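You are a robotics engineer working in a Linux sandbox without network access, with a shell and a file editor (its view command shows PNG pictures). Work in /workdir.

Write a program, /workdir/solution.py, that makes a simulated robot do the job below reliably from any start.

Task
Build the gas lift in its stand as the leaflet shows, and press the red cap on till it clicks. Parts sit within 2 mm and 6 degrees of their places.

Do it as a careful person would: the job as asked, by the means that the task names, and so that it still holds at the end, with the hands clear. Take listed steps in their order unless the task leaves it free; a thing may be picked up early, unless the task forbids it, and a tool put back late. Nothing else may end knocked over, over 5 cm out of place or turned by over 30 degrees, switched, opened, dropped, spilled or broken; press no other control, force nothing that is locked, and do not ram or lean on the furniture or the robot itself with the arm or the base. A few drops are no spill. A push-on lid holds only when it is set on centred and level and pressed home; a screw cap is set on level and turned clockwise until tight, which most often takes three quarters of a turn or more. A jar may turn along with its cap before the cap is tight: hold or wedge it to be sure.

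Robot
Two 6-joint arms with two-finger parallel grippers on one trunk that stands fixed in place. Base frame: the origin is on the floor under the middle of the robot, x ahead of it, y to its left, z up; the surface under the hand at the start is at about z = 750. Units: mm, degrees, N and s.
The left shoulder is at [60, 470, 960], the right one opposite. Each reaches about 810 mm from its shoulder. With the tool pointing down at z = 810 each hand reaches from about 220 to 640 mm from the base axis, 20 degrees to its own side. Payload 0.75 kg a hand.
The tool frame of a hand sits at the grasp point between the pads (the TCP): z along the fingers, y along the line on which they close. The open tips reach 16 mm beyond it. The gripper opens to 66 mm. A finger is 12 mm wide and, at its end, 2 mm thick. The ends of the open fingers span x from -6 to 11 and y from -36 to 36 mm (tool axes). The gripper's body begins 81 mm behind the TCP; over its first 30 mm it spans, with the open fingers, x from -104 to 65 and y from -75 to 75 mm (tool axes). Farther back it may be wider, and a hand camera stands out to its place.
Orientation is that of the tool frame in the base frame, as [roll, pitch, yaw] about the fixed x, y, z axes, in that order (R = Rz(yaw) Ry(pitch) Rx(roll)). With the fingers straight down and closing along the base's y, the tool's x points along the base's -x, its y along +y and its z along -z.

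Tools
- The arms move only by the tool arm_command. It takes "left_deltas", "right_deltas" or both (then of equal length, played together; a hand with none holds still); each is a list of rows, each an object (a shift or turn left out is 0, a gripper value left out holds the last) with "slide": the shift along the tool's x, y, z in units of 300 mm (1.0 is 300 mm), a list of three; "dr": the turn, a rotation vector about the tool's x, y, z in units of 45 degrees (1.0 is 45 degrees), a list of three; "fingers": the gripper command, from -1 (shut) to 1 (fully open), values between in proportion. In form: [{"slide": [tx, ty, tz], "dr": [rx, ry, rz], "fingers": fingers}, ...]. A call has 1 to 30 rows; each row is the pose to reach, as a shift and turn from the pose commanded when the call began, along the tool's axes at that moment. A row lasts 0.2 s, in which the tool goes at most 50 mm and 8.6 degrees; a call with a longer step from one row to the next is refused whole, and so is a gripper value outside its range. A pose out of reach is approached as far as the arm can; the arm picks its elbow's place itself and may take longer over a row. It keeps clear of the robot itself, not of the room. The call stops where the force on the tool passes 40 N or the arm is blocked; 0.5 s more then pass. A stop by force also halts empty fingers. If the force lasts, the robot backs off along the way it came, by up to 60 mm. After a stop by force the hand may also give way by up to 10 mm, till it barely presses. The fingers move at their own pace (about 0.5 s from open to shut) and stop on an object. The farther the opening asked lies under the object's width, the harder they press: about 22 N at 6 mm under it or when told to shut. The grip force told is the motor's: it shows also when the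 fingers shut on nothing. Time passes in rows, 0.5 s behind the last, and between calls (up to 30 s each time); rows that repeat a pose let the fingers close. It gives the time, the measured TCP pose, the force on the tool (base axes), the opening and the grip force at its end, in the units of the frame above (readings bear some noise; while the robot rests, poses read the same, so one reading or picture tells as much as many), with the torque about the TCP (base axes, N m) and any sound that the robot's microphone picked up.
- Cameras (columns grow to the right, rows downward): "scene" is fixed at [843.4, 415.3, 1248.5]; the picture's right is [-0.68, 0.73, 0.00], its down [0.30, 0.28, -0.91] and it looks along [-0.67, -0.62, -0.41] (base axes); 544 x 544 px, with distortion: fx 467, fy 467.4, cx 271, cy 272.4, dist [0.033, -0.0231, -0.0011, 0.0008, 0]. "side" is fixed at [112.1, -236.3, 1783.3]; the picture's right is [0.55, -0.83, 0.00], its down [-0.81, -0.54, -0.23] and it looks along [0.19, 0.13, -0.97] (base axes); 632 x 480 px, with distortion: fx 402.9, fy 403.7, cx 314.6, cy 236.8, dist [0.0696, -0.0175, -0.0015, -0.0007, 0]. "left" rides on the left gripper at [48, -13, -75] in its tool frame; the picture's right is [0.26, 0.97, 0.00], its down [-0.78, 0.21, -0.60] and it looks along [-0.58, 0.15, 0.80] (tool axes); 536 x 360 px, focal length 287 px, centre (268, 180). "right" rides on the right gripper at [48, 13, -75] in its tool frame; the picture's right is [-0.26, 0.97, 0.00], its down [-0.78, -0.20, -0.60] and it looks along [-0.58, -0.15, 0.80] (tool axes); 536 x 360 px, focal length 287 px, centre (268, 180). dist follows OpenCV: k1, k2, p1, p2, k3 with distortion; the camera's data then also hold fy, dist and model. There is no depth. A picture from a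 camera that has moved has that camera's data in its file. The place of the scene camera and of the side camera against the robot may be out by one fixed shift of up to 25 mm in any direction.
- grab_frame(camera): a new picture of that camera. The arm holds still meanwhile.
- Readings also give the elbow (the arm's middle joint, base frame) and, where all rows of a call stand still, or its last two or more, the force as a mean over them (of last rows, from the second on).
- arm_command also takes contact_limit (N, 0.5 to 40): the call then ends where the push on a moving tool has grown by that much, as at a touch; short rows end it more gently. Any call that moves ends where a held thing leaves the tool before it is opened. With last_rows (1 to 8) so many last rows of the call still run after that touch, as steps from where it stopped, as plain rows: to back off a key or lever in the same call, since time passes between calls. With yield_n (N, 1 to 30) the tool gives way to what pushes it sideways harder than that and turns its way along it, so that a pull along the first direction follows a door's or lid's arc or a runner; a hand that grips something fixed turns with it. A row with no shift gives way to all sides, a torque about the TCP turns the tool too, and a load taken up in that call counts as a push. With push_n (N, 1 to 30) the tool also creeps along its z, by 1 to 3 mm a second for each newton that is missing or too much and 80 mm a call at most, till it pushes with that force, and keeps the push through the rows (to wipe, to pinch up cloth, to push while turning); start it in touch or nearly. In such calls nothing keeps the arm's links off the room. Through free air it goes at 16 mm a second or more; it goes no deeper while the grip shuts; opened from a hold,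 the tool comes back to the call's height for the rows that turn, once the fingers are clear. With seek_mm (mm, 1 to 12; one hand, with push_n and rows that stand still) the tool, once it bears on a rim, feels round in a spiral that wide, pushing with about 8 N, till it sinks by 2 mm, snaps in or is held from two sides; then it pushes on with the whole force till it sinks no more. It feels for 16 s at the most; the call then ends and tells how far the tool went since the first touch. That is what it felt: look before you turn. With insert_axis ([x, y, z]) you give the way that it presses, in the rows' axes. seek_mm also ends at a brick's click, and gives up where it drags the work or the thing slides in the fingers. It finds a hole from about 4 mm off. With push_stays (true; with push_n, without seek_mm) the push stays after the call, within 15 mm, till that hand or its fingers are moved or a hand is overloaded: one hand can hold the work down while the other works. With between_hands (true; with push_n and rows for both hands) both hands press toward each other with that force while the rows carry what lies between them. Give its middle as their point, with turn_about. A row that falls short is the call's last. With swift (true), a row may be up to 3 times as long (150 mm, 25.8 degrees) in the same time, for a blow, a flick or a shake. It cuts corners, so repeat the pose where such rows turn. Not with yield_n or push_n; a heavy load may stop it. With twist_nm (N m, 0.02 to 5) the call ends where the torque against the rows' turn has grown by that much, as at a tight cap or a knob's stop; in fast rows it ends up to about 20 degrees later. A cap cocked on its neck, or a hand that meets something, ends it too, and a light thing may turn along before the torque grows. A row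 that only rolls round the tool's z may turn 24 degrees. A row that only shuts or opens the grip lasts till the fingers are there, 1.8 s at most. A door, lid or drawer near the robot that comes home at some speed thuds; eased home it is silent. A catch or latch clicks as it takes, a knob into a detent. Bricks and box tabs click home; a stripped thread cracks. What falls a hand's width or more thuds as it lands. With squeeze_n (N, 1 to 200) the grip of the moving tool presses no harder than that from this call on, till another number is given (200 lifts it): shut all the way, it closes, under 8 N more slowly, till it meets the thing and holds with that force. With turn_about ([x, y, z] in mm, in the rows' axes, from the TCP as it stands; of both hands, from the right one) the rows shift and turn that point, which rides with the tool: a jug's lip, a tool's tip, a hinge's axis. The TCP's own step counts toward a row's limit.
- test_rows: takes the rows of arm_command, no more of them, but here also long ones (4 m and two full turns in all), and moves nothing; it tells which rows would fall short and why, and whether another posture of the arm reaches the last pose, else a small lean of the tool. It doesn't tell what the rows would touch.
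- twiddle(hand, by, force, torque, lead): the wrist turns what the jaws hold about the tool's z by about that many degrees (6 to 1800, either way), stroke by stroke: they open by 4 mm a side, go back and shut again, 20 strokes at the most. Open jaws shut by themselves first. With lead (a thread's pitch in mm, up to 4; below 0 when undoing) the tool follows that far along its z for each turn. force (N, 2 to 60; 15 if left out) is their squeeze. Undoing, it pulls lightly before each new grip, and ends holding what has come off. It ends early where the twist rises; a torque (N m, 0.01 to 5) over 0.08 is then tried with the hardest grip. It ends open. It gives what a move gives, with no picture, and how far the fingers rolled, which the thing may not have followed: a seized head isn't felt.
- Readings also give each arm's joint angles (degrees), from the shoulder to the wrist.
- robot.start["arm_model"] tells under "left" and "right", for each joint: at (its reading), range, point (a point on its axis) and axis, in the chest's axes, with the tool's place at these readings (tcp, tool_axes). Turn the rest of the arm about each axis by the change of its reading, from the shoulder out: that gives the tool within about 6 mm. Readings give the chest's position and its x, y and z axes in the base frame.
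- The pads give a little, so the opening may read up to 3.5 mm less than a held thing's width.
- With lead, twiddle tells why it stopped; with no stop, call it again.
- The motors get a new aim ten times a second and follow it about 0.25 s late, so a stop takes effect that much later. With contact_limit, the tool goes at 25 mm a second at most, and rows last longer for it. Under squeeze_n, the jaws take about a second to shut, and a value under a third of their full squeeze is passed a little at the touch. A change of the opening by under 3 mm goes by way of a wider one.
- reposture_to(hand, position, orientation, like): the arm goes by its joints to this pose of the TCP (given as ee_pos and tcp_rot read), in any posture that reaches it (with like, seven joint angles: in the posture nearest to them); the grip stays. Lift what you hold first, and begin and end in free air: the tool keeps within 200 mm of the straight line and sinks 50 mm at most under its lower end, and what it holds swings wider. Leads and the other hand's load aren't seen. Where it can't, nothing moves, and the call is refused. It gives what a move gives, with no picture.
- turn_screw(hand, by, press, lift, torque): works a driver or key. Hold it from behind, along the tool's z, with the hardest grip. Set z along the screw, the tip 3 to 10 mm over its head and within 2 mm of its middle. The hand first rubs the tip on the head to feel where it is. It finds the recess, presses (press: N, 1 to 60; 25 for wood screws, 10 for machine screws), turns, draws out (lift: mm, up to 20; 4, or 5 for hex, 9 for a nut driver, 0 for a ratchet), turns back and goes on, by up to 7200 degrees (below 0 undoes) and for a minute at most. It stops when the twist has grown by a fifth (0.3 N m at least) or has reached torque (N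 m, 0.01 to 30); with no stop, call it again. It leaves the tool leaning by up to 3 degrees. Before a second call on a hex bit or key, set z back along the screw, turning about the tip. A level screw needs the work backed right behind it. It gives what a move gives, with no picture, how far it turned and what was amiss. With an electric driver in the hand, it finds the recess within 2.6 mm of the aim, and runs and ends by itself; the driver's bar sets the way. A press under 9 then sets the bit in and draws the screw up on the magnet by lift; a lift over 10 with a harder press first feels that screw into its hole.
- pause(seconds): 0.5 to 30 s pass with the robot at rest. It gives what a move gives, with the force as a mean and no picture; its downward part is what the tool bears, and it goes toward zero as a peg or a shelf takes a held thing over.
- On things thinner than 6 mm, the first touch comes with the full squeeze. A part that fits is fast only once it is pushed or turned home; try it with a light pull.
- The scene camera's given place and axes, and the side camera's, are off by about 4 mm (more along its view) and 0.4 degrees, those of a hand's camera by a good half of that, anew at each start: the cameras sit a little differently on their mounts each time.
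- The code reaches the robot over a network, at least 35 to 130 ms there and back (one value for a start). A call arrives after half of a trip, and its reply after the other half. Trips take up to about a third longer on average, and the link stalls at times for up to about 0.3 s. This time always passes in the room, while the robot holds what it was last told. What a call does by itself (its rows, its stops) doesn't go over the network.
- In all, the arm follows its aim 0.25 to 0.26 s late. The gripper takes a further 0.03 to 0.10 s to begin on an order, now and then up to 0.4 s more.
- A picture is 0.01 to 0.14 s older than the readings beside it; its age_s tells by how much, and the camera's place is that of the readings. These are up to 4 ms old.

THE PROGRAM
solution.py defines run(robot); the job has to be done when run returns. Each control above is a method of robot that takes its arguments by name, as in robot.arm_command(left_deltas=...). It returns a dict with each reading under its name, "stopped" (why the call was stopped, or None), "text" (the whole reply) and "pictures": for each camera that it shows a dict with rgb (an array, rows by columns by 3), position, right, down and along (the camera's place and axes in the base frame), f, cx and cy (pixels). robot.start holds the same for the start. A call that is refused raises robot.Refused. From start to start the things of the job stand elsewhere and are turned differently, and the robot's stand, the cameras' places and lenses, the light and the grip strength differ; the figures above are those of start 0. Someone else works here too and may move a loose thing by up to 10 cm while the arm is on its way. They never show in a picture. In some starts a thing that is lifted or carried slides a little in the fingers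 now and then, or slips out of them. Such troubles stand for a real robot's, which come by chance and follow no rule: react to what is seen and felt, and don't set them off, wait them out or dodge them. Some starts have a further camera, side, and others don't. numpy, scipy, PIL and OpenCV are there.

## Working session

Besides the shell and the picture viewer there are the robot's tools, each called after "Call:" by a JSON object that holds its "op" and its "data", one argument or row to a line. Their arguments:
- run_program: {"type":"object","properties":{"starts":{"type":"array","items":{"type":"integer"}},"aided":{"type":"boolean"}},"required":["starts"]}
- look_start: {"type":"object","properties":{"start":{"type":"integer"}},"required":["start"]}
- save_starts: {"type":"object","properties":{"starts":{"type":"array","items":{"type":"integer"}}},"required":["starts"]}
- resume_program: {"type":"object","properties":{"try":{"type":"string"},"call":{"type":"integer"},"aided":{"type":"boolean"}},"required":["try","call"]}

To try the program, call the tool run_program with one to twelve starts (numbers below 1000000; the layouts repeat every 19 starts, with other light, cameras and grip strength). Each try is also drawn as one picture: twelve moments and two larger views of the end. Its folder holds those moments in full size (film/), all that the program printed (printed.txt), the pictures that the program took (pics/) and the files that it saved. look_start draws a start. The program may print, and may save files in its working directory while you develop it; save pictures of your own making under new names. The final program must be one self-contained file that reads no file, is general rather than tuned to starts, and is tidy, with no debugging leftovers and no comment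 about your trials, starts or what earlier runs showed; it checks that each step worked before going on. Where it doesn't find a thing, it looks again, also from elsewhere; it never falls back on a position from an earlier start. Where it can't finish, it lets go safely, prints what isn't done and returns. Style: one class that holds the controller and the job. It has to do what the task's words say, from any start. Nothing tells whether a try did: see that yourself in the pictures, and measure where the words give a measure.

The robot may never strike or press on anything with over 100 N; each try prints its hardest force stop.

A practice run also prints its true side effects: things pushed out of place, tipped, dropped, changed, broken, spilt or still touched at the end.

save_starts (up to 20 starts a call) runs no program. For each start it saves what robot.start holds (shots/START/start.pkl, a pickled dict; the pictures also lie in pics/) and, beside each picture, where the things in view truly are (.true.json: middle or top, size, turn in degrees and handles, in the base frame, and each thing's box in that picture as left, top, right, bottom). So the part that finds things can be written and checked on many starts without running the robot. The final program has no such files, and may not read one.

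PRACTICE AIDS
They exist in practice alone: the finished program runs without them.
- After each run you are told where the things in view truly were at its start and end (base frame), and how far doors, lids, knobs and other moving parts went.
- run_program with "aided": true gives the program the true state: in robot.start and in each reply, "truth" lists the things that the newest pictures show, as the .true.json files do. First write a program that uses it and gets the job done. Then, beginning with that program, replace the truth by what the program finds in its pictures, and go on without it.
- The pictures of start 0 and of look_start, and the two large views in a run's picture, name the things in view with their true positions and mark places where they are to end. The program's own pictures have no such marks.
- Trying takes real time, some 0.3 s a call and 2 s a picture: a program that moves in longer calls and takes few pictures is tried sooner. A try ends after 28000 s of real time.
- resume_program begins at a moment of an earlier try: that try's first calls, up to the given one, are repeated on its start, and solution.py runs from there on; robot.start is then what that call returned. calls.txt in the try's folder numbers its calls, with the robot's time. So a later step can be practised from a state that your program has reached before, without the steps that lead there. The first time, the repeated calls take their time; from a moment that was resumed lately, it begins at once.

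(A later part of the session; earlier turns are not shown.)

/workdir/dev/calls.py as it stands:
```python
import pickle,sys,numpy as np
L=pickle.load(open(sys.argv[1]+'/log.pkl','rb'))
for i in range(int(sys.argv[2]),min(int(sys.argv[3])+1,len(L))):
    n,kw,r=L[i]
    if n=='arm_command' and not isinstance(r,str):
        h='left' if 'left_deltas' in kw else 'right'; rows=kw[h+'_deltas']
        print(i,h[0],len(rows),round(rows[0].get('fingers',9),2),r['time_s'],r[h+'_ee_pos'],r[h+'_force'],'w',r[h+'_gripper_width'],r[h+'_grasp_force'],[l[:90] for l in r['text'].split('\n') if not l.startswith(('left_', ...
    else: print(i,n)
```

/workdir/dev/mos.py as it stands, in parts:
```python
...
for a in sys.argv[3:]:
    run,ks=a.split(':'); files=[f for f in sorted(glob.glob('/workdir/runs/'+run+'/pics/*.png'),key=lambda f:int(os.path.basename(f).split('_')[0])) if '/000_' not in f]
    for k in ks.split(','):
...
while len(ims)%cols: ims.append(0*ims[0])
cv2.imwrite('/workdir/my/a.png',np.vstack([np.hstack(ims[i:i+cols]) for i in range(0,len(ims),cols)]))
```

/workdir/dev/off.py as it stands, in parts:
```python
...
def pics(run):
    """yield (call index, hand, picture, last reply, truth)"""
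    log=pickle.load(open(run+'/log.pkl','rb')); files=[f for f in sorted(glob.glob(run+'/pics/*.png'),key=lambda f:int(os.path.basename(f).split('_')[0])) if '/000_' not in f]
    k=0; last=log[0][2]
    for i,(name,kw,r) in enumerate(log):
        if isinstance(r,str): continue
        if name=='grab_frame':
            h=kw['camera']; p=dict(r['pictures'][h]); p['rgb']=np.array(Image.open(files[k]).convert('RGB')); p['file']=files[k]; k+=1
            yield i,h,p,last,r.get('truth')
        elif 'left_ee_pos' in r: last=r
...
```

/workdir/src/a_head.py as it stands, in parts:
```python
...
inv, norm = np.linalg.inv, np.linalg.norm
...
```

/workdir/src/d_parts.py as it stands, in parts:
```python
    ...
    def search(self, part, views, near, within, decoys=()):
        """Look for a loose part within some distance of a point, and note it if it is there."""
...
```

Call:
{"op": "run_program", "data": {
  "starts": [171,172,173,174,175,176,177,178],
  "aided": true
}}

```text
start 171: the program ran to its end; ended at 1102 s after 563 calls; force stops 0; side effects: gl cap is still touched; picture: runs/028_start171/film.png
truly, at the start (base frame, mm): gas lift stand middle [323.0, 171.0, 771.0], turned -89.0 degrees; gas cylinder middle [335.0, -50.0, 851.0], turned -93.0 degrees; rubber buffer middle [286.0, -232.0, 770.0], turned -16.0 degrees; bearing washer middle [248.0, -101.0, 771.0], turned -93.0 degrees; ball cage middle [244.0, -165.0, 772.0], turned -93.0 degrees; bearing washer middle [241.0, -230.0, 771.0], turned -93.0 degrees; outer tube middle [205.0, -372.0, 775.0], turned -3.0 degrees; retaining cap middle [277.0, 21.0, 761.0], turned 5.0 degrees; gas lift leaflet middle [620.0, 40.0, 963.0], turned -90.0 degrees; tension knob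 middle [614.0, -389.0, 846.0], turned to 720.0 degrees (shut 0.0, open 2160.0); gas lift parts board middle [291.0, -138.0, 766.0], turned -93.0 degrees; rocking housing middle [669.0, -385.0, 809.0], turned to -0.0 degrees (shut 0.0, open 12.0); height lever middle [689.0, -592.0, 800.0], turned to -0.0 degrees (shut 0.0, open 10.0); tilt mechanism middle [680.0, -385.0, 773.0], turned -86.0 degrees; chair seat middle [678.0, 82.0, 790.0], turned -90.0 degrees; flat screwdriver middle [668.0, -192.0, 764.0], turned 6.0 degrees
truly, at the end (base frame, mm): gas lift stand middle [323.0, 171.0, 771.0], turned -89.0 degrees; gas cylinder middle [323.0, 171.0, 855.0], turned -54.0 degrees; rubber buffer middle [323.0, 171.0, 884.0], turned 0.0 degrees; bearing washer middle [324.0, 171.0, 917.0], turned -145.0 degrees; ball cage middle [324.0, 171.0, 921.0], turned -145.0 degrees; bearing washer middle [324.0, 171.0, 924.0], turned -140.0 degrees; outer tube middle [322.0, 171.0, 867.0], turned 85.0 degrees; retaining cap middle [264.0, 36.0, 987.0], turned 112.0 degrees; gas lift parts board middle [287.0, -136.0, 766.0], turned -93.0 degrees; gas lift column middle [696.0, -384.0, 1078.0], slid to 100.0 (shut 0.0, open 100.0); gas lift leaflet middle [620.0, 40.0, 963.0], turned -90.0 degrees; tension knob middle [614.0, -389.0, 846.0], turned to 720.0 degrees (shut 0.0, open 2160.0)
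truly, parts that move: tension knob turns from 0 (shut) to 2160 (open) degrees: 720 at the start, 720 to 720 on the way, 720 at the end; rocking housing turns from 0 (shut) to 12 (open) degrees: -0 at the start, -0 to -0 on the way, -0 at the end; height lever turns from 0 (shut) to 10 (open) degrees: -0 at the start, -0 to -0 on the way, -0 at the end; gas lift column slides from 0 (shut) to 100 (open) mm: 100 at the start, 100 to 100 on the way, 100 at the end
Trouble: neither hand can deal with the outer tube.
Trouble: neither hand can deal with the outer tube.
Trouble: the red cap isn't where it was.
Trouble: neither hand can deal with the red cap.
Trouble: neither hand can deal with the red cap.
Trouble: neither hand can deal with the red cap.
Trouble: neither hand can deal with the red cap.
Trouble: neither hand can deal with the red cap.
Trouble: neither hand can deal with the red cap.
rec)
         ~~~~^^^^^
  File "solution.py", line 1705, in main
    g=GasLiftBuilder(rec); go(g)
                           ~~^^^
  File "solution.py", line 1703, in go
    g.stand_back=sb; g.pick=pk; g.build(); P('END',[p.name for p in g.undone()],'cpu %.0f'%time.process_time())
                                ~~~~~~~^^
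  File "solution.py", line 1600, in build
    self.stand_back()
    ~~~~~~~~~~~~~~~^^
  File "solution.py", line 1700, in sb
    if n[0]>MAXT[0]: raise SystemError('too many troubles')
                     ^^^^^^^^^^^^^^^^^^^^^^^^^^^^^^^^^^^^^^
SystemError: too many troubles

start 172: the program ran to its end; ended at 815 s after 460 calls; force stops 0; side effects: none; picture: runs/028_start172/film.png
truly, at the start (base frame, mm): gas lift stand middle [431.0, 173.0, 771.0], turned 84.0 degrees; gas cylinder middle [440.0, -50.0, 851.0], turned -90.0 degrees; rubber buffer middle [319.0, 117.0, 758.0], turned -134.0 degrees; bearing washer middle [355.0, -105.0, 771.0], turned -90.0 degrees; ball cage middle [355.0, -170.0, 772.0], turned -90.0 degrees; bearing washer middle [355.0, -235.0, 771.0], turned -90.0 degrees; outer tube middle [356.0, -333.0, 813.0], turned 31.0 degrees; retaining cap middle [303.0, -16.0, 759.0], turned 43.0 degrees; gas lift parts board middle [400.0, -140.0, 766.0], turned -90.0 degrees; screw middle [586.0, 274.0, 821.0], turned -90.0 degrees; gas lift leaflet middle [720.0, 40.0, 963.0], turned -90.0 degrees; screw middle [713.0, 266.0, 821.0], turned -90.0 degrees
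truly, at the end (base frame, mm): gas lift stand middle [431.0, 173.0, 771.0], turned 84.0 degrees; gas cylinder middle [431.0, 173.0, 855.0], turned -40.0 degrees; rubber buffer middle [431.0, 173.0, 884.0], turned -75.0 degrees; bearing washer middle [431.0, 173.0, 917.0], turned -129.0 degrees; ball cage middle [431.0, 173.0, 921.0], turned -144.0 degrees; bearing washer middle [431.0, 173.0, 924.0], turned -114.0 degrees; outer tube middle [431.0, 172.0, 867.0], turned 66.0 degrees; retaining cap middle [431.0, 173.0, 940.0], turned 47.0 degrees; screw middle [586.0, 274.0, 821.0], turned -90.0 degrees; gas lift column middle [796.0, -384.0, 1078.0], slid to 100.0 (shut 0.0, open 100.0)
truly, parts that move: gas lift column slides from 0 (shut) to 100 (open) mm: 100 at the start, 100 to 100 on the way, 100 at the end; tension knob turns from 0 (shut) to 2160 (open) degrees: 720 at the start, 720 to 720 on the way, 720 at the end; rocking housing turns from 0 (shut) to 12 (open) degrees: -0 at the start, -0 to -0 on the way, -0 at the end
The gas lift is built and its cap has clicked.

start 173: the program ran to its end; ended at 1407 s after 544 calls; force stops 0; side effects: none; picture: runs/028_start173/film.png
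truly, at the start (base frame, mm): gas lift stand middle [298.0, 247.0, 771.0], turned 36.0 degrees; gas cylinder middle [384.0, 74.0, 851.0], turned -95.0 degrees; rubber buffer middle [367.0, -41.0, 770.0], turned 46.0 degrees; bearing washer middle [295.0, 27.0, 771.0], turned -95.0 degrees; ball cage middle [289.0, -38.0, 772.0], turned -95.0 degrees; bearing washer middle [283.0, -103.0, 771.0], turned -95.0 degrees; outer tube middle [383.0, -130.0, 825.0], turned -104.0 degrees; retaining cap middle [379.0, -220.0, 759.0], turned -147.0 degrees; gas lift parts board middle [337.0, -12.0, 766.0], turned -95.0 degrees; screw middle [536.0, 374.0, 821.0], turned -90.0 degrees; gas lift leaflet middle [670.0, 140.0, 963.0], turned -90.0 degrees; flat screwdriver middle [718.0, -92.0, 764.0], turned 6.0 degrees; screw middle [663.0, 367.0, 821.0], turned -90.0 degrees; tension knob middle [664.0, -289.0, 846.0], turned to 720.0 degrees (shut 0.0, open 2160.0); chair seat middle [728.0, 182.0, 790.0], turned -90.0 degrees
truly, at the end (base frame, mm): gas lift stand middle [298.0, 247.0, 771.0], turned 36.0 degrees; gas cylinder middle [298.0, 248.0, 855.0], turned -84.0 degrees; rubber buffer middle [297.0, 247.0, 884.0], turned -11.0 degrees; bearing washer middle [298.0, 248.0, 917.0], turned -69.0 degrees; ball cage middle [299.0, 246.0, 943.0], turned -145.0 degrees; bearing washer middle [283.0, -102.0, 771.0], turned -95.0 degrees; outer tube middle [383.0, -128.0, 825.0], turned -103.0 degrees; retaining cap middle [379.0, -220.0, 759.0], turned -147.0 degrees; screw middle [536.0, 374.0, 821.0], turned -90.0 degrees; gas lift parts board middle [335.0, -11.0, 766.0], turned -95.0 degrees; gas lift leaflet middle [670.0, 140.0, 963.0], turned -90.0 degrees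; screw middle [663.0, 367.0, 821.0], turned -90.0 degrees; gas lift column middle [746.0, -284.0, 1078.0], slid to 100.0 (shut 0.0, open 100.0)
truly, parts that move: tension knob turns from 0 (shut) to 2160 (open) degrees: 720 at the start, 720 to 720 on the way, 720 at the end; gas lift column slides from 0 (shut) to 100 (open) mm: 100 at the start, 100 to 100 on the way, 100 at the end; rocking housing turns from 0 (shut) to 12 (open) degrees: -0 at the start, -0 to -0 on the way, -0 at the end; height lever turns from 0 (shut) to 10 (open) degrees: -0 at the start, -0 to -0 on the way, -0 at the end
Trouble: the ball cage isn't on its seat.
Trouble: neither hand can deal with the ball cage.
Trouble: neither hand can deal with the ball cage.
Trouble: neither hand can deal with the ball cage.
Trouble: neither hand can deal with the ball cage.
Trouble: neither hand can deal with the ball cage.
Trouble: the ball cage isn't on its seat.
Trouble: the ball cage doesn't lie as it seemed to.
Trouble: the ball cage isn't on its seat.
rec)
         ~~~~^^^^^
  File "solution.py", line 1705, in main
    g=GasLiftBuilder(rec); go(g)
                           ~~^^^
  File "solution.py", line 1703, in go
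    g.stand_back=sb; g.pick=pk; g.build(); P('END',[p.name for p in g.undone()],'cpu %.0f'%time.process_time())
                                ~~~~~~~^^
  File "solution.py", line 1600, in build
    self.stand_back()
    ~~~~~~~~~~~~~~~^^
  File "solution.py", line 1700, in sb
    if n[0]>MAXT[0]: raise SystemError('too many troubles')
                     ^^^^^^^^^^^^^^^^^^^^^^^^^^^^^^^^^^^^^^
SystemError: too many troubles

start 174: the program ran to its end; ended at 1047 s after 533 calls; force stops 0; side effects: none; picture: runs/028_start174/film.png
truly, at the start (base frame, mm): gas lift stand middle [448.0, 207.0, 771.0], turned 111.0 degrees; gas cylinder middle [507.0, -10.0, 851.0], turned -92.0 degrees; rubber buffer middle [477.0, 50.0, 764.0], turned 79.0 degrees; bearing washer middle [420.0, -61.0, 771.0], turned -92.0 degrees; ball cage middle [417.0, -126.0, 772.0], turned -92.0 degrees; bearing washer middle [414.0, -191.0, 771.0], turned -92.0 degrees; outer tube middle [417.0, -339.0, 774.0], turned 179.0 degrees; retaining cap middle [391.0, 73.0, 759.0], turned -155.0 degrees; gas lift parts board middle [463.0, -98.0, 766.0], turned -92.0 degrees; screw middle [636.0, 324.0, 821.0], turned -90.0 degrees; gas lift leaflet middle [770.0, 90.0, 963.0], turned -90.0 degrees
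truly, at the end (base frame, mm): gas lift stand middle [448.0, 207.0, 771.0], turned 111.0 degrees; gas cylinder middle [448.0, 207.0, 855.0], turned -40.0 degrees; rubber buffer middle [447.0, 206.0, 884.0], turned 88.0 degrees; bearing washer middle [448.0, 207.0, 917.0], turned -151.0 degrees; ball cage middle [448.0, 207.0, 921.0], turned -131.0 degrees; bearing washer middle [448.0, 207.0, 924.0], turned -161.0 degrees; outer tube middle [447.0, 207.0, 867.0], turned -83.0 degrees; retaining cap middle [448.0, 207.0, 940.0], turned -137.0 degrees; screw middle [636.0, 324.0, 821.0], turned -90.0 degrees
truly, parts that move: tension knob turns from 0 (shut) to 2160 (open) degrees: 720 at the start, 720 to 720 on the way, 720 at the end; gas lift column slides from 0 (shut) to 100 (open) mm: 100 at the start, 100 to 100 on the way, 100 at the end; rocking housing turns from 0 (shut) to 12 (open) degrees: -0 at the start, -0 to -0 on the way, -0 at the end; height lever turns from 0 (shut) to 10 (open) degrees: -0 at the start, -0 to -0 on the way, -0 at the end
Trouble: the outer tube slipped out of the fingers.
Trouble: the outer tube slipped out of the fingers.
The gas lift is built and its cap has clicked.

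start 175: the program ran to its end; ended at 946 s after 503 calls; force stops 0; side effects: none; picture: runs/028_start175/film.png
truly, at the start (base frame, mm): gas lift stand middle [448.0, 95.0, 771.0], turned -101.0 degrees; gas cylinder middle [511.0, -95.0, 851.0], turned -92.0 degrees; rubber buffer middle [355.0, -346.0, 758.0], turned 10.0 degrees; bearing washer middle [425.0, -148.0, 771.0], turned -92.0 degrees; ball cage middle [423.0, -213.0, 772.0], turned -92.0 degrees; bearing washer middle [421.0, -278.0, 771.0], turned -92.0 degrees; outer tube middle [422.0, -81.0, 825.0], turned 57.0 degrees; retaining cap middle [494.0, -24.0, 761.0], turned 172.0 degrees; gas lift parts board middle [469.0, -184.0, 766.0], turned -92.0 degrees
truly, at the end (base frame, mm): gas lift stand middle [448.0, 95.0, 771.0], turned -101.0 degrees; gas cylinder middle [448.0, 94.0, 855.0], turned -58.0 degrees; rubber buffer middle [447.0, 94.0, 884.0], turned 89.0 degrees; bearing washer middle [447.0, 94.0, 917.0], turned -126.0 degrees; ball cage middle [447.0, 94.0, 921.0], turned -108.0 degrees; bearing washer middle [447.0, 94.0, 924.0], turned -178.0 degrees; outer tube middle [448.0, 94.0, 867.0], turned 79.0 degrees; retaining cap middle [448.0, 94.0, 940.0], turned -170.0 degrees
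truly, parts that move: tension knob turns from 0 (shut) to 2160 (open) degrees: 720 at the start, 720 to 720 on the way, 720 at the end; spares carton right bottom flap turns from 90 (shut) to 0 (open) degrees: -0 at the start, -0 to -0 on the way, -0 at the end; spares carton back bottom flap turns from 90 (shut) to 0 (open) degrees: 0 at the start, 0 to 0 on the way, 0 at the end; rocking housing turns from 0 (shut) to 12 (open) degrees: -0 at the start, -0 to -0 on the way, -0 at the end
Trouble: the gas cylinder slid through the fingers.
The gas lift is built and its cap has clicked.

start 176: the program ran to its end; ended at 939 s after 499 calls; force stops 0; side effects: none; picture: runs/028_start176/film.png
truly, at the start (base frame, mm): gas lift stand middle [363.0, 167.0, 771.0], turned 56.0 degrees; gas cylinder middle [456.0, 3.0, 851.0], turned -90.0 degrees; rubber buffer middle [323.0, -139.0, 758.0], turned 66.0 degrees; bearing washer middle [371.0, -52.0, 771.0], turned -90.0 degrees; ball cage middle [372.0, -117.0, 772.0], turned -90.0 degrees; bearing washer middle [372.0, -182.0, 771.0], turned -90.0 degrees; outer tube middle [482.0, -335.0, 775.0], turned 2.0 degrees; retaining cap middle [351.0, -285.0, 759.0], turned -92.0 degrees; gas lift parts board middle [417.0, -87.0, 766.0], turned -90.0 degrees
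truly, at the end (base frame, mm): gas lift stand middle [363.0, 167.0, 771.0], turned 56.0 degrees; gas cylinder middle [363.0, 167.0, 855.0], turned -103.0 degrees; rubber buffer middle [362.0, 167.0, 884.0], turned 95.0 degrees; bearing washer middle [363.0, 167.0, 917.0], turned -155.0 degrees; ball cage middle [363.0, 167.0, 921.0], turned 2.0 degrees; bearing washer middle [363.0, 167.0, 924.0], turned 13.0 degrees; outer tube middle [362.0, 166.0, 867.0], turned 63.0 degrees; retaining cap middle [363.0, 167.0, 940.0], turned -44.0 degrees
truly, parts that move: tension knob turns from 0 (shut) to 2160 (open) degrees: 720 at the start, 720 to 720 on the way, 720 at the end; gas lift column slides from 0 (shut) to 100 (open) mm: 100 at the start, 100 to 100 on the way, 100 at the end; rocking housing turns from 0 (shut) to 12 (open) degrees: -0 at the start, -0 to -0 on the way, -0 at the end; height lever turns from 0 (shut) to 10 (open) degrees: -0 at the start, -0 to -0 on the way, -0 at the end
Trouble: the rubber buffer isn't where it was.
The gas lift is built and its cap has clicked.

start 177: the program ran to its end; ended at 752 s after 406 calls; force stops 0; side effects: none; picture: runs/028_start177/film.png
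truly, at the start (base frame, mm): gas lift stand middle [317.0, 139.0, 771.0], turned -15.0 degrees; gas cylinder middle [379.0, -14.0, 851.0], turned -87.0 degrees; rubber buffer middle [433.0, 113.0, 758.0], turned -76.0 degrees; bearing washer middle [297.0, -73.0, 771.0], turned -87.0 degrees; ball cage middle [301.0, -138.0, 772.0], turned -87.0 degrees; bearing washer middle [304.0, -203.0, 771.0], turned -87.0 degrees; outer tube middle [418.0, -313.0, 813.0], turned -58.0 degrees; retaining cap middle [254.0, -221.0, 759.0], turned 141.0 degrees; gas lift parts board middle [344.0, -106.0, 766.0], turned -87.0 degrees; screw middle [536.0, 274.0, 821.0], turned -90.0 degrees; gas lift leaflet middle [670.0, 40.0, 963.0], turned -90.0 degrees; flat screwdriver middle [718.0, -192.0, 764.0], turned 6.0 degrees; tension knob middle [664.0, -389.0, 846.0], turned to 720.0 degrees (shut 0.0, open 2160.0); gas lift column middle [746.0, -384.0, 1078.0], slid to 100.0 (shut 0.0, open 100.0); rocking housing middle [719.0, -385.0, 809.0], turned to -0.0 degrees (shut 0.0, open 12.0)
truly, at the end (base frame, mm): gas lift stand middle [317.0, 139.0, 771.0], turned -15.0 degrees; gas cylinder middle [316.0, 139.0, 855.0], turned -84.0 degrees; rubber buffer middle [316.0, 139.0, 884.0], turned -56.0 degrees; bearing washer middle [316.0, 140.0, 917.0], turned -4.0 degrees; ball cage middle [316.0, 140.0, 921.0], turned -139.0 degrees; bearing washer middle [316.0, 140.0, 924.0], turned 91.0 degrees; outer tube middle [316.0, 139.0, 867.0], turned -12.0 degrees; retaining cap middle [316.0, 139.0, 940.0], turned 176.0 degrees; gas lift column middle [746.0, -384.0, 1078.0], slid to 100.0 (shut 0.0, open 100.0); screw middle [536.0, 274.0, 821.0], turned -90.0 degrees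; tension knob middle [664.0, -389.0, 846.0], turned to 720.0 degrees (shut 0.0, open 2160.0); cross-head screwdriver middle [566.0, 450.0, 764.0], turned -95.0 degrees
truly, parts that move: tension knob turns from 0 (shut) to 2160 (open) degrees: 720 at the start, 720 to 720 on the way, 720 at the end; gas lift column slides from 0 (shut) to 100 (open) mm: 100 at the start, 100 to 100 on the way, 100 at the end; rocking housing turns from 0 (shut) to 12 (open) degrees: -0 at the start, -0 to -0 on the way, -0 at the end; height lever turns from 0 (shut) to 10 (open) degrees: -0 at the start, -0 to -0 on the way, -0 at the end
The gas lift is built and its cap has clicked.

start 178: the program ran to its end; ended at 904 s after 463 calls; force stops 0; side effects: none; picture: runs/028_start178/film.png
truly, at the start (base frame, mm): gas lift stand middle [361.0, 172.0, 771.0], turned 161.0 degrees; gas cylinder middle [405.0, -64.0, 851.0], turned -95.0 degrees; rubber buffer middle [367.0, 25.0, 758.0], turned 118.0 degrees; bearing washer middle [315.0, -111.0, 771.0], turned -95.0 degrees; ball cage middle [310.0, -176.0, 772.0], turned -95.0 degrees; bearing washer middle [304.0, -240.0, 771.0], turned -95.0 degrees; outer tube middle [397.0, -153.0, 825.0], turned -95.0 degrees; retaining cap middle [348.0, -29.0, 771.0], turned -136.0 degrees; gas lift parts board middle [357.0, -150.0, 766.0], turned -95.0 degrees; screw middle [536.0, 274.0, 821.0], turned -90.0 degrees; gas lift leaflet middle [670.0, 40.0, 963.0], turned -90.0 degrees; flat screwdriver middle [718.0, -192.0, 764.0], turned 6.0 degrees
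truly, at the end (base frame, mm): gas lift stand middle [361.0, 172.0, 771.0], turned 161.0 degrees; gas cylinder middle [360.0, 171.0, 855.0], turned -123.0 degrees; rubber buffer middle [360.0, 171.0, 884.0], turned 142.0 degrees; bearing washer middle [360.0, 172.0, 917.0], turned 7.0 degrees; ball cage middle [360.0, 172.0, 921.0], turned -2.0 degrees; bearing washer middle [360.0, 172.0, 924.0], turned 93.0 degrees; outer tube middle [360.0, 170.0, 867.0], turned -25.0 degrees; retaining cap middle [360.0, 171.0, 940.0], turned -120.0 degrees; gas lift column middle [746.0, -384.0, 1078.0], slid to 100.0 (shut 0.0, open 100.0); screw middle [536.0, 274.0, 821.0], turned -90.0 degrees; tension knob middle [664.0, -389.0, 846.0], turned to 720.0 degrees (shut 0.0, open 2160.0)
truly, parts that move: gas lift column slides from 0 (shut) to 100 (open) mm: 100 at the start, 100 to 100 on the way, 100 at the end; tension knob turns from 0 (shut) to 2160 (open) degrees: 720 at the start, 720 to 720 on the way, 720 at the end; rocking housing turns from 0 (shut) to 12 (open) degrees: -0 at the start, -0 to -0 on the way, -0 at the end
Trouble: the outer tube slipped out of the fingers.
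The gas lift is built and its cap has clicked.
```

```bash
cd /workdir && grep -H -E "slipped|slid through" runs/02[0-68]_*/out.txt | sed 's/runs.//; s/.out.txt//; s/TROUBLE the//; s/out of the fingers.*//' | cut -c1-80; grep -A40 "red cap isn't where" runs/028_start171/out.txt | cut -c1-140 | head -32
```

```text
024_start108:#152 p37 lower  lower washer slipped 
024_start112:#154 p43 lower  lower washer slipped 
024_start112:#238 p69 lower  ball cage slipped 
024_start113:#175 p45 lower  lower washer slipped 
024_start113:#264 p71 lower  ball cage slipped 
024_start115:#159 p42 lower  lower washer slipped 
024_start116:#161 p40 lower  lower washer slipped 
024_start116:#287 p82 lower  ball cage slipped 
024_start120:#70 p25 lower  gas cylinder slipped 
025_start102:#340 p81 travel  outer tube slipped 
026_start133:#279 p72 travel  upper washer slipped 
026_start136:#83 p31 travel  gas cylinder slipped 
028_start174:#302 p76 pick  outer tube slipped 
028_start174:#346 p93 pick  outer tube slipped 
028_start175:#97 p29 pick  gas cylinder slid through the fingers [0.57 0.55]
028_start178:#314 p76 travel  outer tube slipped 
#504 p115 confirm TROUBLE the red cap isn't where it was [0.61 0.24]
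#526 p124 search cap [263 40 759]/0 [0.75 0.46 0.74]
#534 p127 search cap [262 40 759]/0 [0.75 0.44 0.76]
#534 p127 === red cap left pitch -0  q[-65 40 88 2 53 3]
#536 p128 confirm 0.72 m[-62.7 -127.6 -2.5]/0 t[-61 -127 -3]/0 bs 
#538 p129 confirm 0.72 m[-62.7 -127.7 -2.5]/0 t[-61 -127 -3]/0 bs 
#545 p129 sink 6..0 -> None F[2.9 2.7 1.7 1.7 3.1 3.1] lag[0.5 0.3 0.4]
#548 p130 cg [0.61 0.14] w18.7 [13 0.1 1.1][-66.2 -0.5] m[-62.6 -126.4 58.1]/67 t[-59 -131 48]/93 bs
#548 p130 plan TROUBLE neither hand can deal with the red cap [0.61 0.14]
#551 p131 cg [0.61 0.54] w18.7 [9.9 0.2 2.1][-53.2 -2.5] m[-62.1 -130.6 231.9]/54 t[-59 -134 221]/93 bs
#551 p131 plan TROUBLE neither hand can deal with the red cap [0.61 0.54]
#554 p132 cg [0.54 0.54] w18.7 [10.6 0.3 1.4][-54.6 -3.5] m[-62.2 -130.2 234.1]/55 t[-59 -134 223]/93 bs
#554 p132 plan TROUBLE neither hand can deal with the red cap [0.54 0.54]
#557 p133 cg [0.63 0.56] w18.7 [10 0.2 1.9][-53.5 -4.1] m[-62.4 -130.9 234.9]/54 t[-59 -135 224]/93 bs
#557 p133 plan TROUBLE neither hand can deal with the red cap [0.63 0.56]
#560 p134 cg [0.56 0.55] w18.7 [10.3 0.2 1.6][-54.2 -4.1] m[-62.7 -130.8 236]/54 t[-59 -135 225]/93 bs
#560 p134 plan TROUBLE neither hand can deal with the red cap [0.56 0.55]
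#563 p135 cg [0.56 0.56] w18.7 [10.4 0.1 1.6][-54.6 -4] m[-62.9 -130.9 236.8]/54 t[-59 -135 225]/93 bs
#563 p135 plan TROUBLE neither hand can deal with the red cap [0.56 0.56]
Traceback (most recent call last):
  File "solution.py", line 1597, in build
    (self.press_cap if part.fitted and part.carrier else self.advance)(part)
    ~~~~~~~~~~~~~~~~~~~~~~~~~~~~~~~~~~~~~~~~~~~~~~~~~~~~~~~~~~~~~~~~~~^^^^^^
  File "solution.py", line 1663, in new
    try: r=old(g,*a,**k)
           ~~~^^^^^^^^^^
  File "solution.py", line 1514, in advance
    if self.put_down(part).final:
       ~~~~~~~~~~~~~^^^^^^
  File "solution.py", line 1465, in put_down
    berth = self.plan(part, to_seat, margin)[2]
            ~~~~~~~~~^^^^^^^^^^^^^^^^^^^^^^^
```

```bash
cd /workdir && grep -m1 -A22 "=== ball cage" runs/028_start173/out.txt | cut -c1-140; for r in 174 178; do grep -B7 "tube slipped" runs/028_start$r/out.txt | cut -c1-140; done
```

```text
#180 p46 === ball cage left pitch 10  q[-63 54 59 -5 68 -99]
#182 p47 confirm 0.63 m[-14.9 -282.9 10.5]/0 t[-10 -284 10]/0 b rip nan
#184 p48 confirm 0.62 m[-15 -283.1 10.6]/0 t[-10 -284 10]/0 b rip nan
#187 p48 sink 6..0 -> None F[3.1 3.7 2.7 2.7 2.5 3] lag[1 -0.4 2.4]
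#190 p49 cg [0.62 0.61] w24.3 [3.2 0.1 14][11.4 0.1] m[-15.6 -283.1 56.7]/2 t[-11 -284 56]/1 b
#192 p50 cg [0.42 0.44] w24.3 [3.2 0 14][10.5 0.5] m[0.4 -0.6 209.2]/1 t[0 -1 209]/2 sb
#194 p51 cg [0.47 0.41] w24.3 [5 0.1 20.4][17.4 0.5] m[-2.8 -0.6 187.2]/7 t[0 -1 193]/1 sb
#199 p51 sink 35..8 -> 20.3 F[3.3 3.3 3.2 3.4 2.6 6.8] lag[0.6 0.1 0.8]
#201 p52 cg [0.48 0.34] w24.3 [-0.8 -0.2 37.7][13.1 0.4] m[1.1 0.9 173]/5 t[3 0 197]/8 sb
#208 p52 sink 28..8 -> None F[2.5 2.8 2.8 3.5 3 3.2] lag[0.2 -0.9 -0.5]
#209 p53 cg [0.44 0.46] w24.3 [-1.6 1.5 39.2][13.9 0.6] m[0.2 0.7 164.2]/1 t[0 -2 190]/3 sb
#217 p55 seated False 0.58 d[0.9 0.9 -3.4] rip[0.2 nan] m[0 0 158.5]/0 t[1 -1 181]/43
#217 p55 advance TROUBLE the ball cage isn't on its seat [0.46 0.58]
#245 p67 search cage [534 -295 752]/0 [0.19 0.49 0.42]
#252 p70 search cage None [0 0.24 0.24]
#252 p70 search cage [528 -282 758]/29 [0.19 0.31 0.44]
#260 p73 search cage None [0 0.28 0.32]
#260 p73 search cage [589 -281 752]/0 [0.19 0.39 0.49]
#266 p76 search cage [594 -267 760]/39 [0 0.24 0.42]
#266 p76 plan TROUBLE neither hand can deal with the ball cage [0.24 0.42]
#274 p79 search cage None [0 0.24 0.36]
#302 p91 search cage [536 -290 758]/23 [0.16 0.42 0.49]
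#310 p94 search cage None [0 0.24 0.26]
#292 p74 seated True 0.69 d[0.4 1.1 1] rip[0.6 0.2] m[0 0 162]/0 t[0 1 163]/0
#292 p74 === outer tube right pitch -40 relay q[-9 35 119 60 57 32]
#295 p75 confirm 0.54 m[-31.6 -543.5 14]/89 t[-31 -546 12]/90  
#297 p76 confirm 0.61 m[-31.4 -541.9 13.9]/92 t[-31 -546 12]/90  
#300 p76 sink 6..0 -> None F[2.8 4.1 3.9 3.9 4.5 5.3] lag[0 0.3 -0.5]
  #302 STOPPED stopped in row 18 (right hand): the held thing left the tool; the commanded pose is now the measured one
  #302 HEARD thud [1.3, 0.3, 2.4] [1.0, -0.2, 2.4]
#302 p76 pick TROUBLE the outer tube slipped out of the fingers [0.54 0.61]
--
#331 p88 search tube [414 -374 776]/90 [0.61 0.13 0.57]
#337 p91 search tube [415 -375 777]/90 [0.57 0.14 0.55]
#337 p91 === outer tube right pitch -40 relay q[-14 36 115 54 61 32]
#339 p92 confirm 0.58 m[-29.3 -575.2 14.9]/92 t[-28 -578 13]/90  
#341 p93 confirm 0.49 m[-28.9 -573.8 14.9]/94 t[-28 -578 13]/90  
#343 p93 sink 6..0 -> 4.9 F[4.5 5.3 3 4.5 4.5 10.3] lag[1.1 -0.2 1.9]
  #346 STOPPED stopped in row 12 (right hand): the held thing left the tool; the commanded pose is now the measured one
#346 p93 pick TROUBLE the outer tube slipped out of the fingers [0.58 0.49]
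#298 p73 sink 8..-12 -> 0.7 F[2.9 0.9 -1.5 -1.5 0.5 2.7] lag[-0.3 0.1 -0.7]
#302 p73 === outer tube left pitch -0  q[-63 25 97 2 57 2]
#305 p74 confirm 0.68 m[-95.4 -82.4 51]/0 t[-95 -83 51]/0 sb 
#307 p75 confirm 0.71 m[-95.8 -82.4 50.9]/0 t[-95 -83 51]/0 sb 
#310 p75 sink 6..0 -> None F[2.7 3.7 3.7 3.7 2.6 2.9] lag[0.3 -0.1 0]
#313 p76 cg [0.63 0.63] w48.1 [3.5 0 102.6][-0.1 0.2] m[-97.2 -80.9 95.8]/1 t[-96 -81 96]/1 sb
  #314 STOPPED stopped in row 14 (left hand): the held thing left the tool; the commanded pose is now the measured one
#314 p76 travel TROUBLE the outer tube slipped out of the fingers [0.63 0.63]
```

```bash
cd /workdir && python dev/calls.py runs/028_start171 538 548; cat > dev/crop.py <<'EOF'
"""crop.py RUN:k,k ... : crops round the fingertips (or the whole picture with f)"""
import sys,glob,os,cv2,numpy as np
ims=[]
for a in sys.argv[1:]:
    run,ks=a.split(':'); files=[f for f in sorted(glob.glob('/workdir/runs/'+run+'/pics/*.png'),key=lambda f:int(os.path.basename(f).split('_')[0])) if '/000_' not in f]
    for k in ks.split(','):
        im=cv2.resize(cv2.imread(files[int(k)])[60:260,168:368],None,fx=1.4,fy=1.4,interpolation=cv2.INTER_CUBIC); cv2.putText(im,k+files[int(k)].split('_')[-1][0],(3,14),0,0.5,(0,255,255),1); ims.append(im)
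cols=min(len(ims),5)
while len(ims)%cols: ims.append(0*ims[0])
cv2.imwrite('/workdir/my/a.png',np.vstack([np.hstack(ims[i:i+cols]) for i in range(0,len(ims),cols)]))
EOF
python dev/crop.py 028_start171:129,130,131 028_start173:49,50,51,52,53,54,55
```

```text
538 grab_frame
539 l 8 9 1055.7 [264.2, 39.9, 776.5] [0.1, -1.4, 2.8] w 35.0 0.2 
540 l 8 9 1057.8 [268.2, 46.3, 774.2] [1.6, -0.9, 3.3] w 35.0 0.1 
541 l 8 9 1060.0 [267.7, 46.7, 774.3] [1.1, -0.8, 2.9] w 35.0 0.1 
542 l 8 9 1062.2 [266.4, 45.3, 772.8] [0.6, 0.5, 2.7] w 35.0 0.1 
543 l 8 9 1064.3 [266.4, 44.6, 774.8] [0.6, 2.6, 1.7] w 35.0 0.0 
544 l 2 9 1065.3 [266.1, 44.7, 772.2] [0.4, -1.1, 3.1] w 35.0 0.0 
545 l 2 9 1066.2 [266.1, 44.9, 769.1] [1.6, -1.0, 3.1] w 35.0 0.0 
546 l 6 -1.0 1068.6 [265.5, 45.9, 766.8] [1.4, -1.7, 2.0] w 18.7 16.3 
547 l 8 9 1070.8 [266.4, 44.4, 814.6] [0.4, 0.6, -5.6] w 18.7 15.7 
548 grab_frame
```

View /workdir/my/a.png

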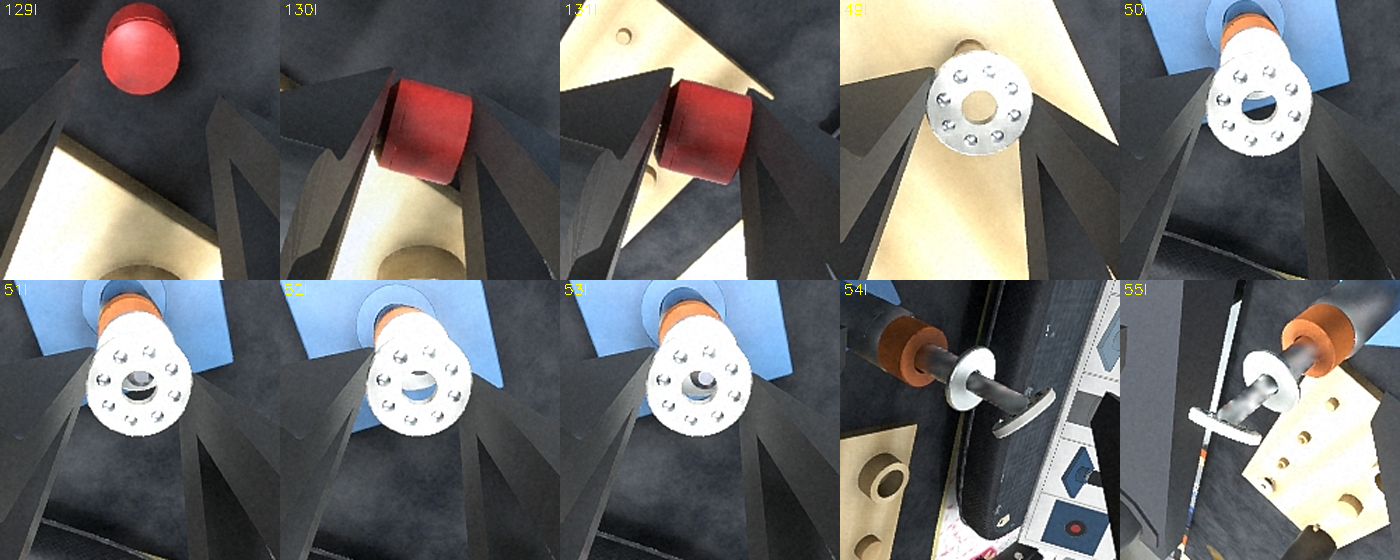

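```bash
cd /workdir && cat > dev/cgstat.py <<'EOF'
import re,glob,sys,numpy as np,collections
W=collections.defaultdict(list); S=collections.defaultdict(list); n=0
for f in sorted(glob.glob('runs/0[2-9]*/out.txt')):
    if int(f[5:8])<int(sys.argv[1]): continue
    name=None; prev=None
    for l in open(f):
        m=re.search(r'=== (.*?) (left|right)',l)
        if m: name=m[1].split()[-1]; prev=None
        m=re.search(r'p(\d+) cg \[(\S+) (\S+)\] w(\S+) \[(.*?)\]\[(.*?)\] m\[(.*?)\]/(\d+) t\[(.*?)\]/(\d+)',l)
        if not m: continue
        a,b,w=map(float,m.groups()[1:4]); v=lambda s:np.array(s.split(),float); e=v(m[7])-v(m[9]); G=np.r_[v(m[5]),v(m[6])]; n+=1
        if prev is None: W[name].append(w)
        S[name].append(max(a,b))
        if a-b>0.04 and (prev is None or np.linalg.norm(G-prev)>2.5) or abs(e[2])>4: print(f[5:-8],m[1],name,a,b,'d',None if prev is None else np.round(G-prev)[[0,2,3]],'err',np.round(e),m[8],m[10])
        prev=G
print(n)
for k in W: print(k,np.percentile(W[k],[0,3,10,50,90,100]).round(1),np.percentile(S[k],[0,1,5,50]).round(2))
EOF
python dev/cgstat.py 25
```

```text
025_start102 40 washer 0.61 0.56 d None err [-1.  0.  0.] 1 1
025_start102 69 washer 0.49 0.43 d [ 1. -2. 16.] err [2. 1. 1.] 16 2
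025_start102 70 washer 0.47 0.36 d [ -0.   1. -23.] err [ 2.  0. -1.] 23 17
025_start108 22 cylinder 0.57 0.38 d None err [-4. -1.  0.] 1 0
025_start108 63 tube 0.67 0.36 d [-1.  6.  1.] err [ 0.  2. -1.] 0 1
025_start111 25 cylinder 0.57 0.35 d None err [-1.  0.  1.] 1 1
025_start111 77 washer 0.7 0.7 d [-0.  1. -0.] err [ 0.  2. -4.] 1 1
025_start112 88 cap 0.66 0.61 d [-0. -2.  6.] err [3. 4. 0.] 80 87
026_start131 85 cap 0.7 0.61 d None err [2. 2. 1.] 96 87
026_start133 70 washer 0.65 0.33 d None err [-2. -0.  1.] 47 48
026_start136 31 cylinder 0.31 0.19 d None err [ 18. -24.  22.] 8 2
026_start137 38 buffer 0.75 0.25 d [ 3.  4. -1.] err [-0. -0. -1.] 1 2
026_start137 82 cap 0.74 0.26 d None err [ 1.  1. -4.] 91 90
026_start138 28 cylinder 0.58 0.28 d None err [-1. -1.  0.] 2 0
026_start138 29 cylinder 0.6 0.19 d [-30.   6.  13.] err [-1. -0.  0.] 13 13
026_start138 78 tube 0.72 0.16 d None err [-3.  0.  1.] 78 78
026_start138 83 tube 0.64 0.25 d None err [-1. -0. -1.] 1 1
026_start144 73 tube 0.7 0.19 d None err [7. 3. 2.] 80 80
026_start148 25 cylinder 0.62 0.42 d None err [-0. -0.  0.] 1 1
026_start148 71 tube 0.69 0.26 d None err [-1.  1.  0.] 0 0
027_start153 26 cylinder 0.64 0.45 d [2. 3. 0.] err [ 1. -1. -1.] 1 1
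027_start153 105 tube 0.67 0.03 d None err [-3.  0.  1.] 55 55
027_start153 126 tube 0.67 0.33 d [-1.  6.  2.] err [1. 0. 0.] 1 1
027_start157 81 washer 0.73 0.72 d [-3.  0. -0.] err [-0.  1. -5.] 2 2
027_start157 83 washer 0.71 0.7 d [-0.  0.  0.] err [-0.  0. -4.] 0 3
027_start157 88 tube 0.73 0.18 d None err [-3.  0.  1.] 73 73
027_start159 89 cage 0.56 0.5 d [ 0. -1.  4.] err [0. 0. 0.] 4 4
027_start166 26 cylinder 0.27 0.12 d [-73.  18.  61.] err [-35.  31.   7.] 61 36
027_start166 27 cylinder 0.19 0.25 d [-1. -2.  2.] err [-21.  17.  20.] 62 18
027_start166 28 cylinder 0.11 0.12 d [1. 1. 0.] err [-21. -13.  42.] 2 24
027_start166 29 cylinder 0.45 0.12 d [ 21.  47. -40.] err [-3.  0. -3.] 39 39
027_start170 113 tube 0.69 0.58 d [ 1.  4. -0.] err [2. 1. 0.] 0 1
028_start171 95 tube 0.65 0.26 d None err [-5.  2.  1.] 75 75
028_start171 113 cap 0.61 0.59 d [ 1.  4. -9.] err [-2.  1. -5.] 9 1
028_start171 130 cap 0.61 0.14 d None err [-4.  5. 10.] 67 93
028_start171 131 cap 0.61 0.54 d [-3.  1. 13.] err [-3.  3. 11.] 54 93
028_start171 132 cap 0.54 0.54 d [ 1. -1. -1.] err [-3.  4. 11.] 55 93
028_start171 133 cap 0.63 0.56 d [-1.  0.  1.] err [-3.  4. 11.] 54 93
028_start171 134 cap 0.56 0.55 d [ 0. -0. -1.] err [-4.  4. 11.] 54 93
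028_start171 135 cap 0.56 0.56 d [ 0.  0. -0.] err [-4.  4. 12.] 54 93
028_start172 57 cage 0.6 0.53 d [  1.  -1. -12.] err [3. 1. 1.] 13 1
028_start172 80 tube 0.65 0.36 d [-0.  7.  2.] err [-1. -0. -1.] 2 2
028_start173 51 cage 0.47 0.41 d [2. 6. 7.] err [-3.  0. -6.] 7 1
028_start173 52 cage 0.48 0.34 d [-6. 17. -4.] err [ -2.   1. -24.] 5 8
028_start173 53 cage 0.44 0.46 d [-1.  2.  1.] err [  0.   3. -26.] 1 3
028_start174 111 tube 0.56 0.33 d None err [  1.  17. -24.] 101 90
028_start174 112 tube 0.53 0.4 d [ 1. -1.  0.] err [  2.  17. -23.] 101 90
028_start174 113 tube 0.36 0.24 d [-9. -1. 14.] err [12. 10.  1.] 13 12
028_start174 114 tube 0.63 0.35 d [ 12. -11.  -1.] err [1. 2. 1.] 2 1
028_start175 26 cylinder 0.62 0.4 d [1. 4. 0.] err [ 1. -0. -1.] 0 1
028_start175 32 cylinder 0.55 0.22 d None err [-1. -0.  1.] 1 1
028_start175 54 washer 0.74 0.74 d [-0.  0. -1.] err [-0.  2. -4.] 1 3
028_start175 69 washer 0.7 0.7 d [ 0.  0. -1.] err [-0.  2. -5.] 1 3
028_start176 91 tube 0.69 0.2 d None err [-3.  2.  2.] 82 83
028_start177 64 tube 0.6 0.23 d None err [4. 2. 1.] 1 1
028_start178 72 tube 0.67 0.34 d [-0.  3.  1.] err [2. 2. 0.] 1 2
1070
cylinder [10.4 11.2 23.8 27.1 27.3 27.6] [0.12 0.25 0.52 0.61]
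buffer [24.4 24.4 24.6 25.  25.2 25.4] [0.49 0.53 0.57 0.7 ]
washer [24.1 24.1 24.2 24.6 25.  25. ] [0.47 0.55 0.63 0.7 ]
cage [24.2 24.2 24.3 24.6 24.8 25. ] [0.44 0.46 0.5  0.61]
tube [47.9 48.  48.  48.3 49.6 49.7] [0.36 0.55 0.6  0.67]
cap [18.7 19.7 19.8 20.6 21.1 21.3] [0.51 0.54 0.58 0.67]
```

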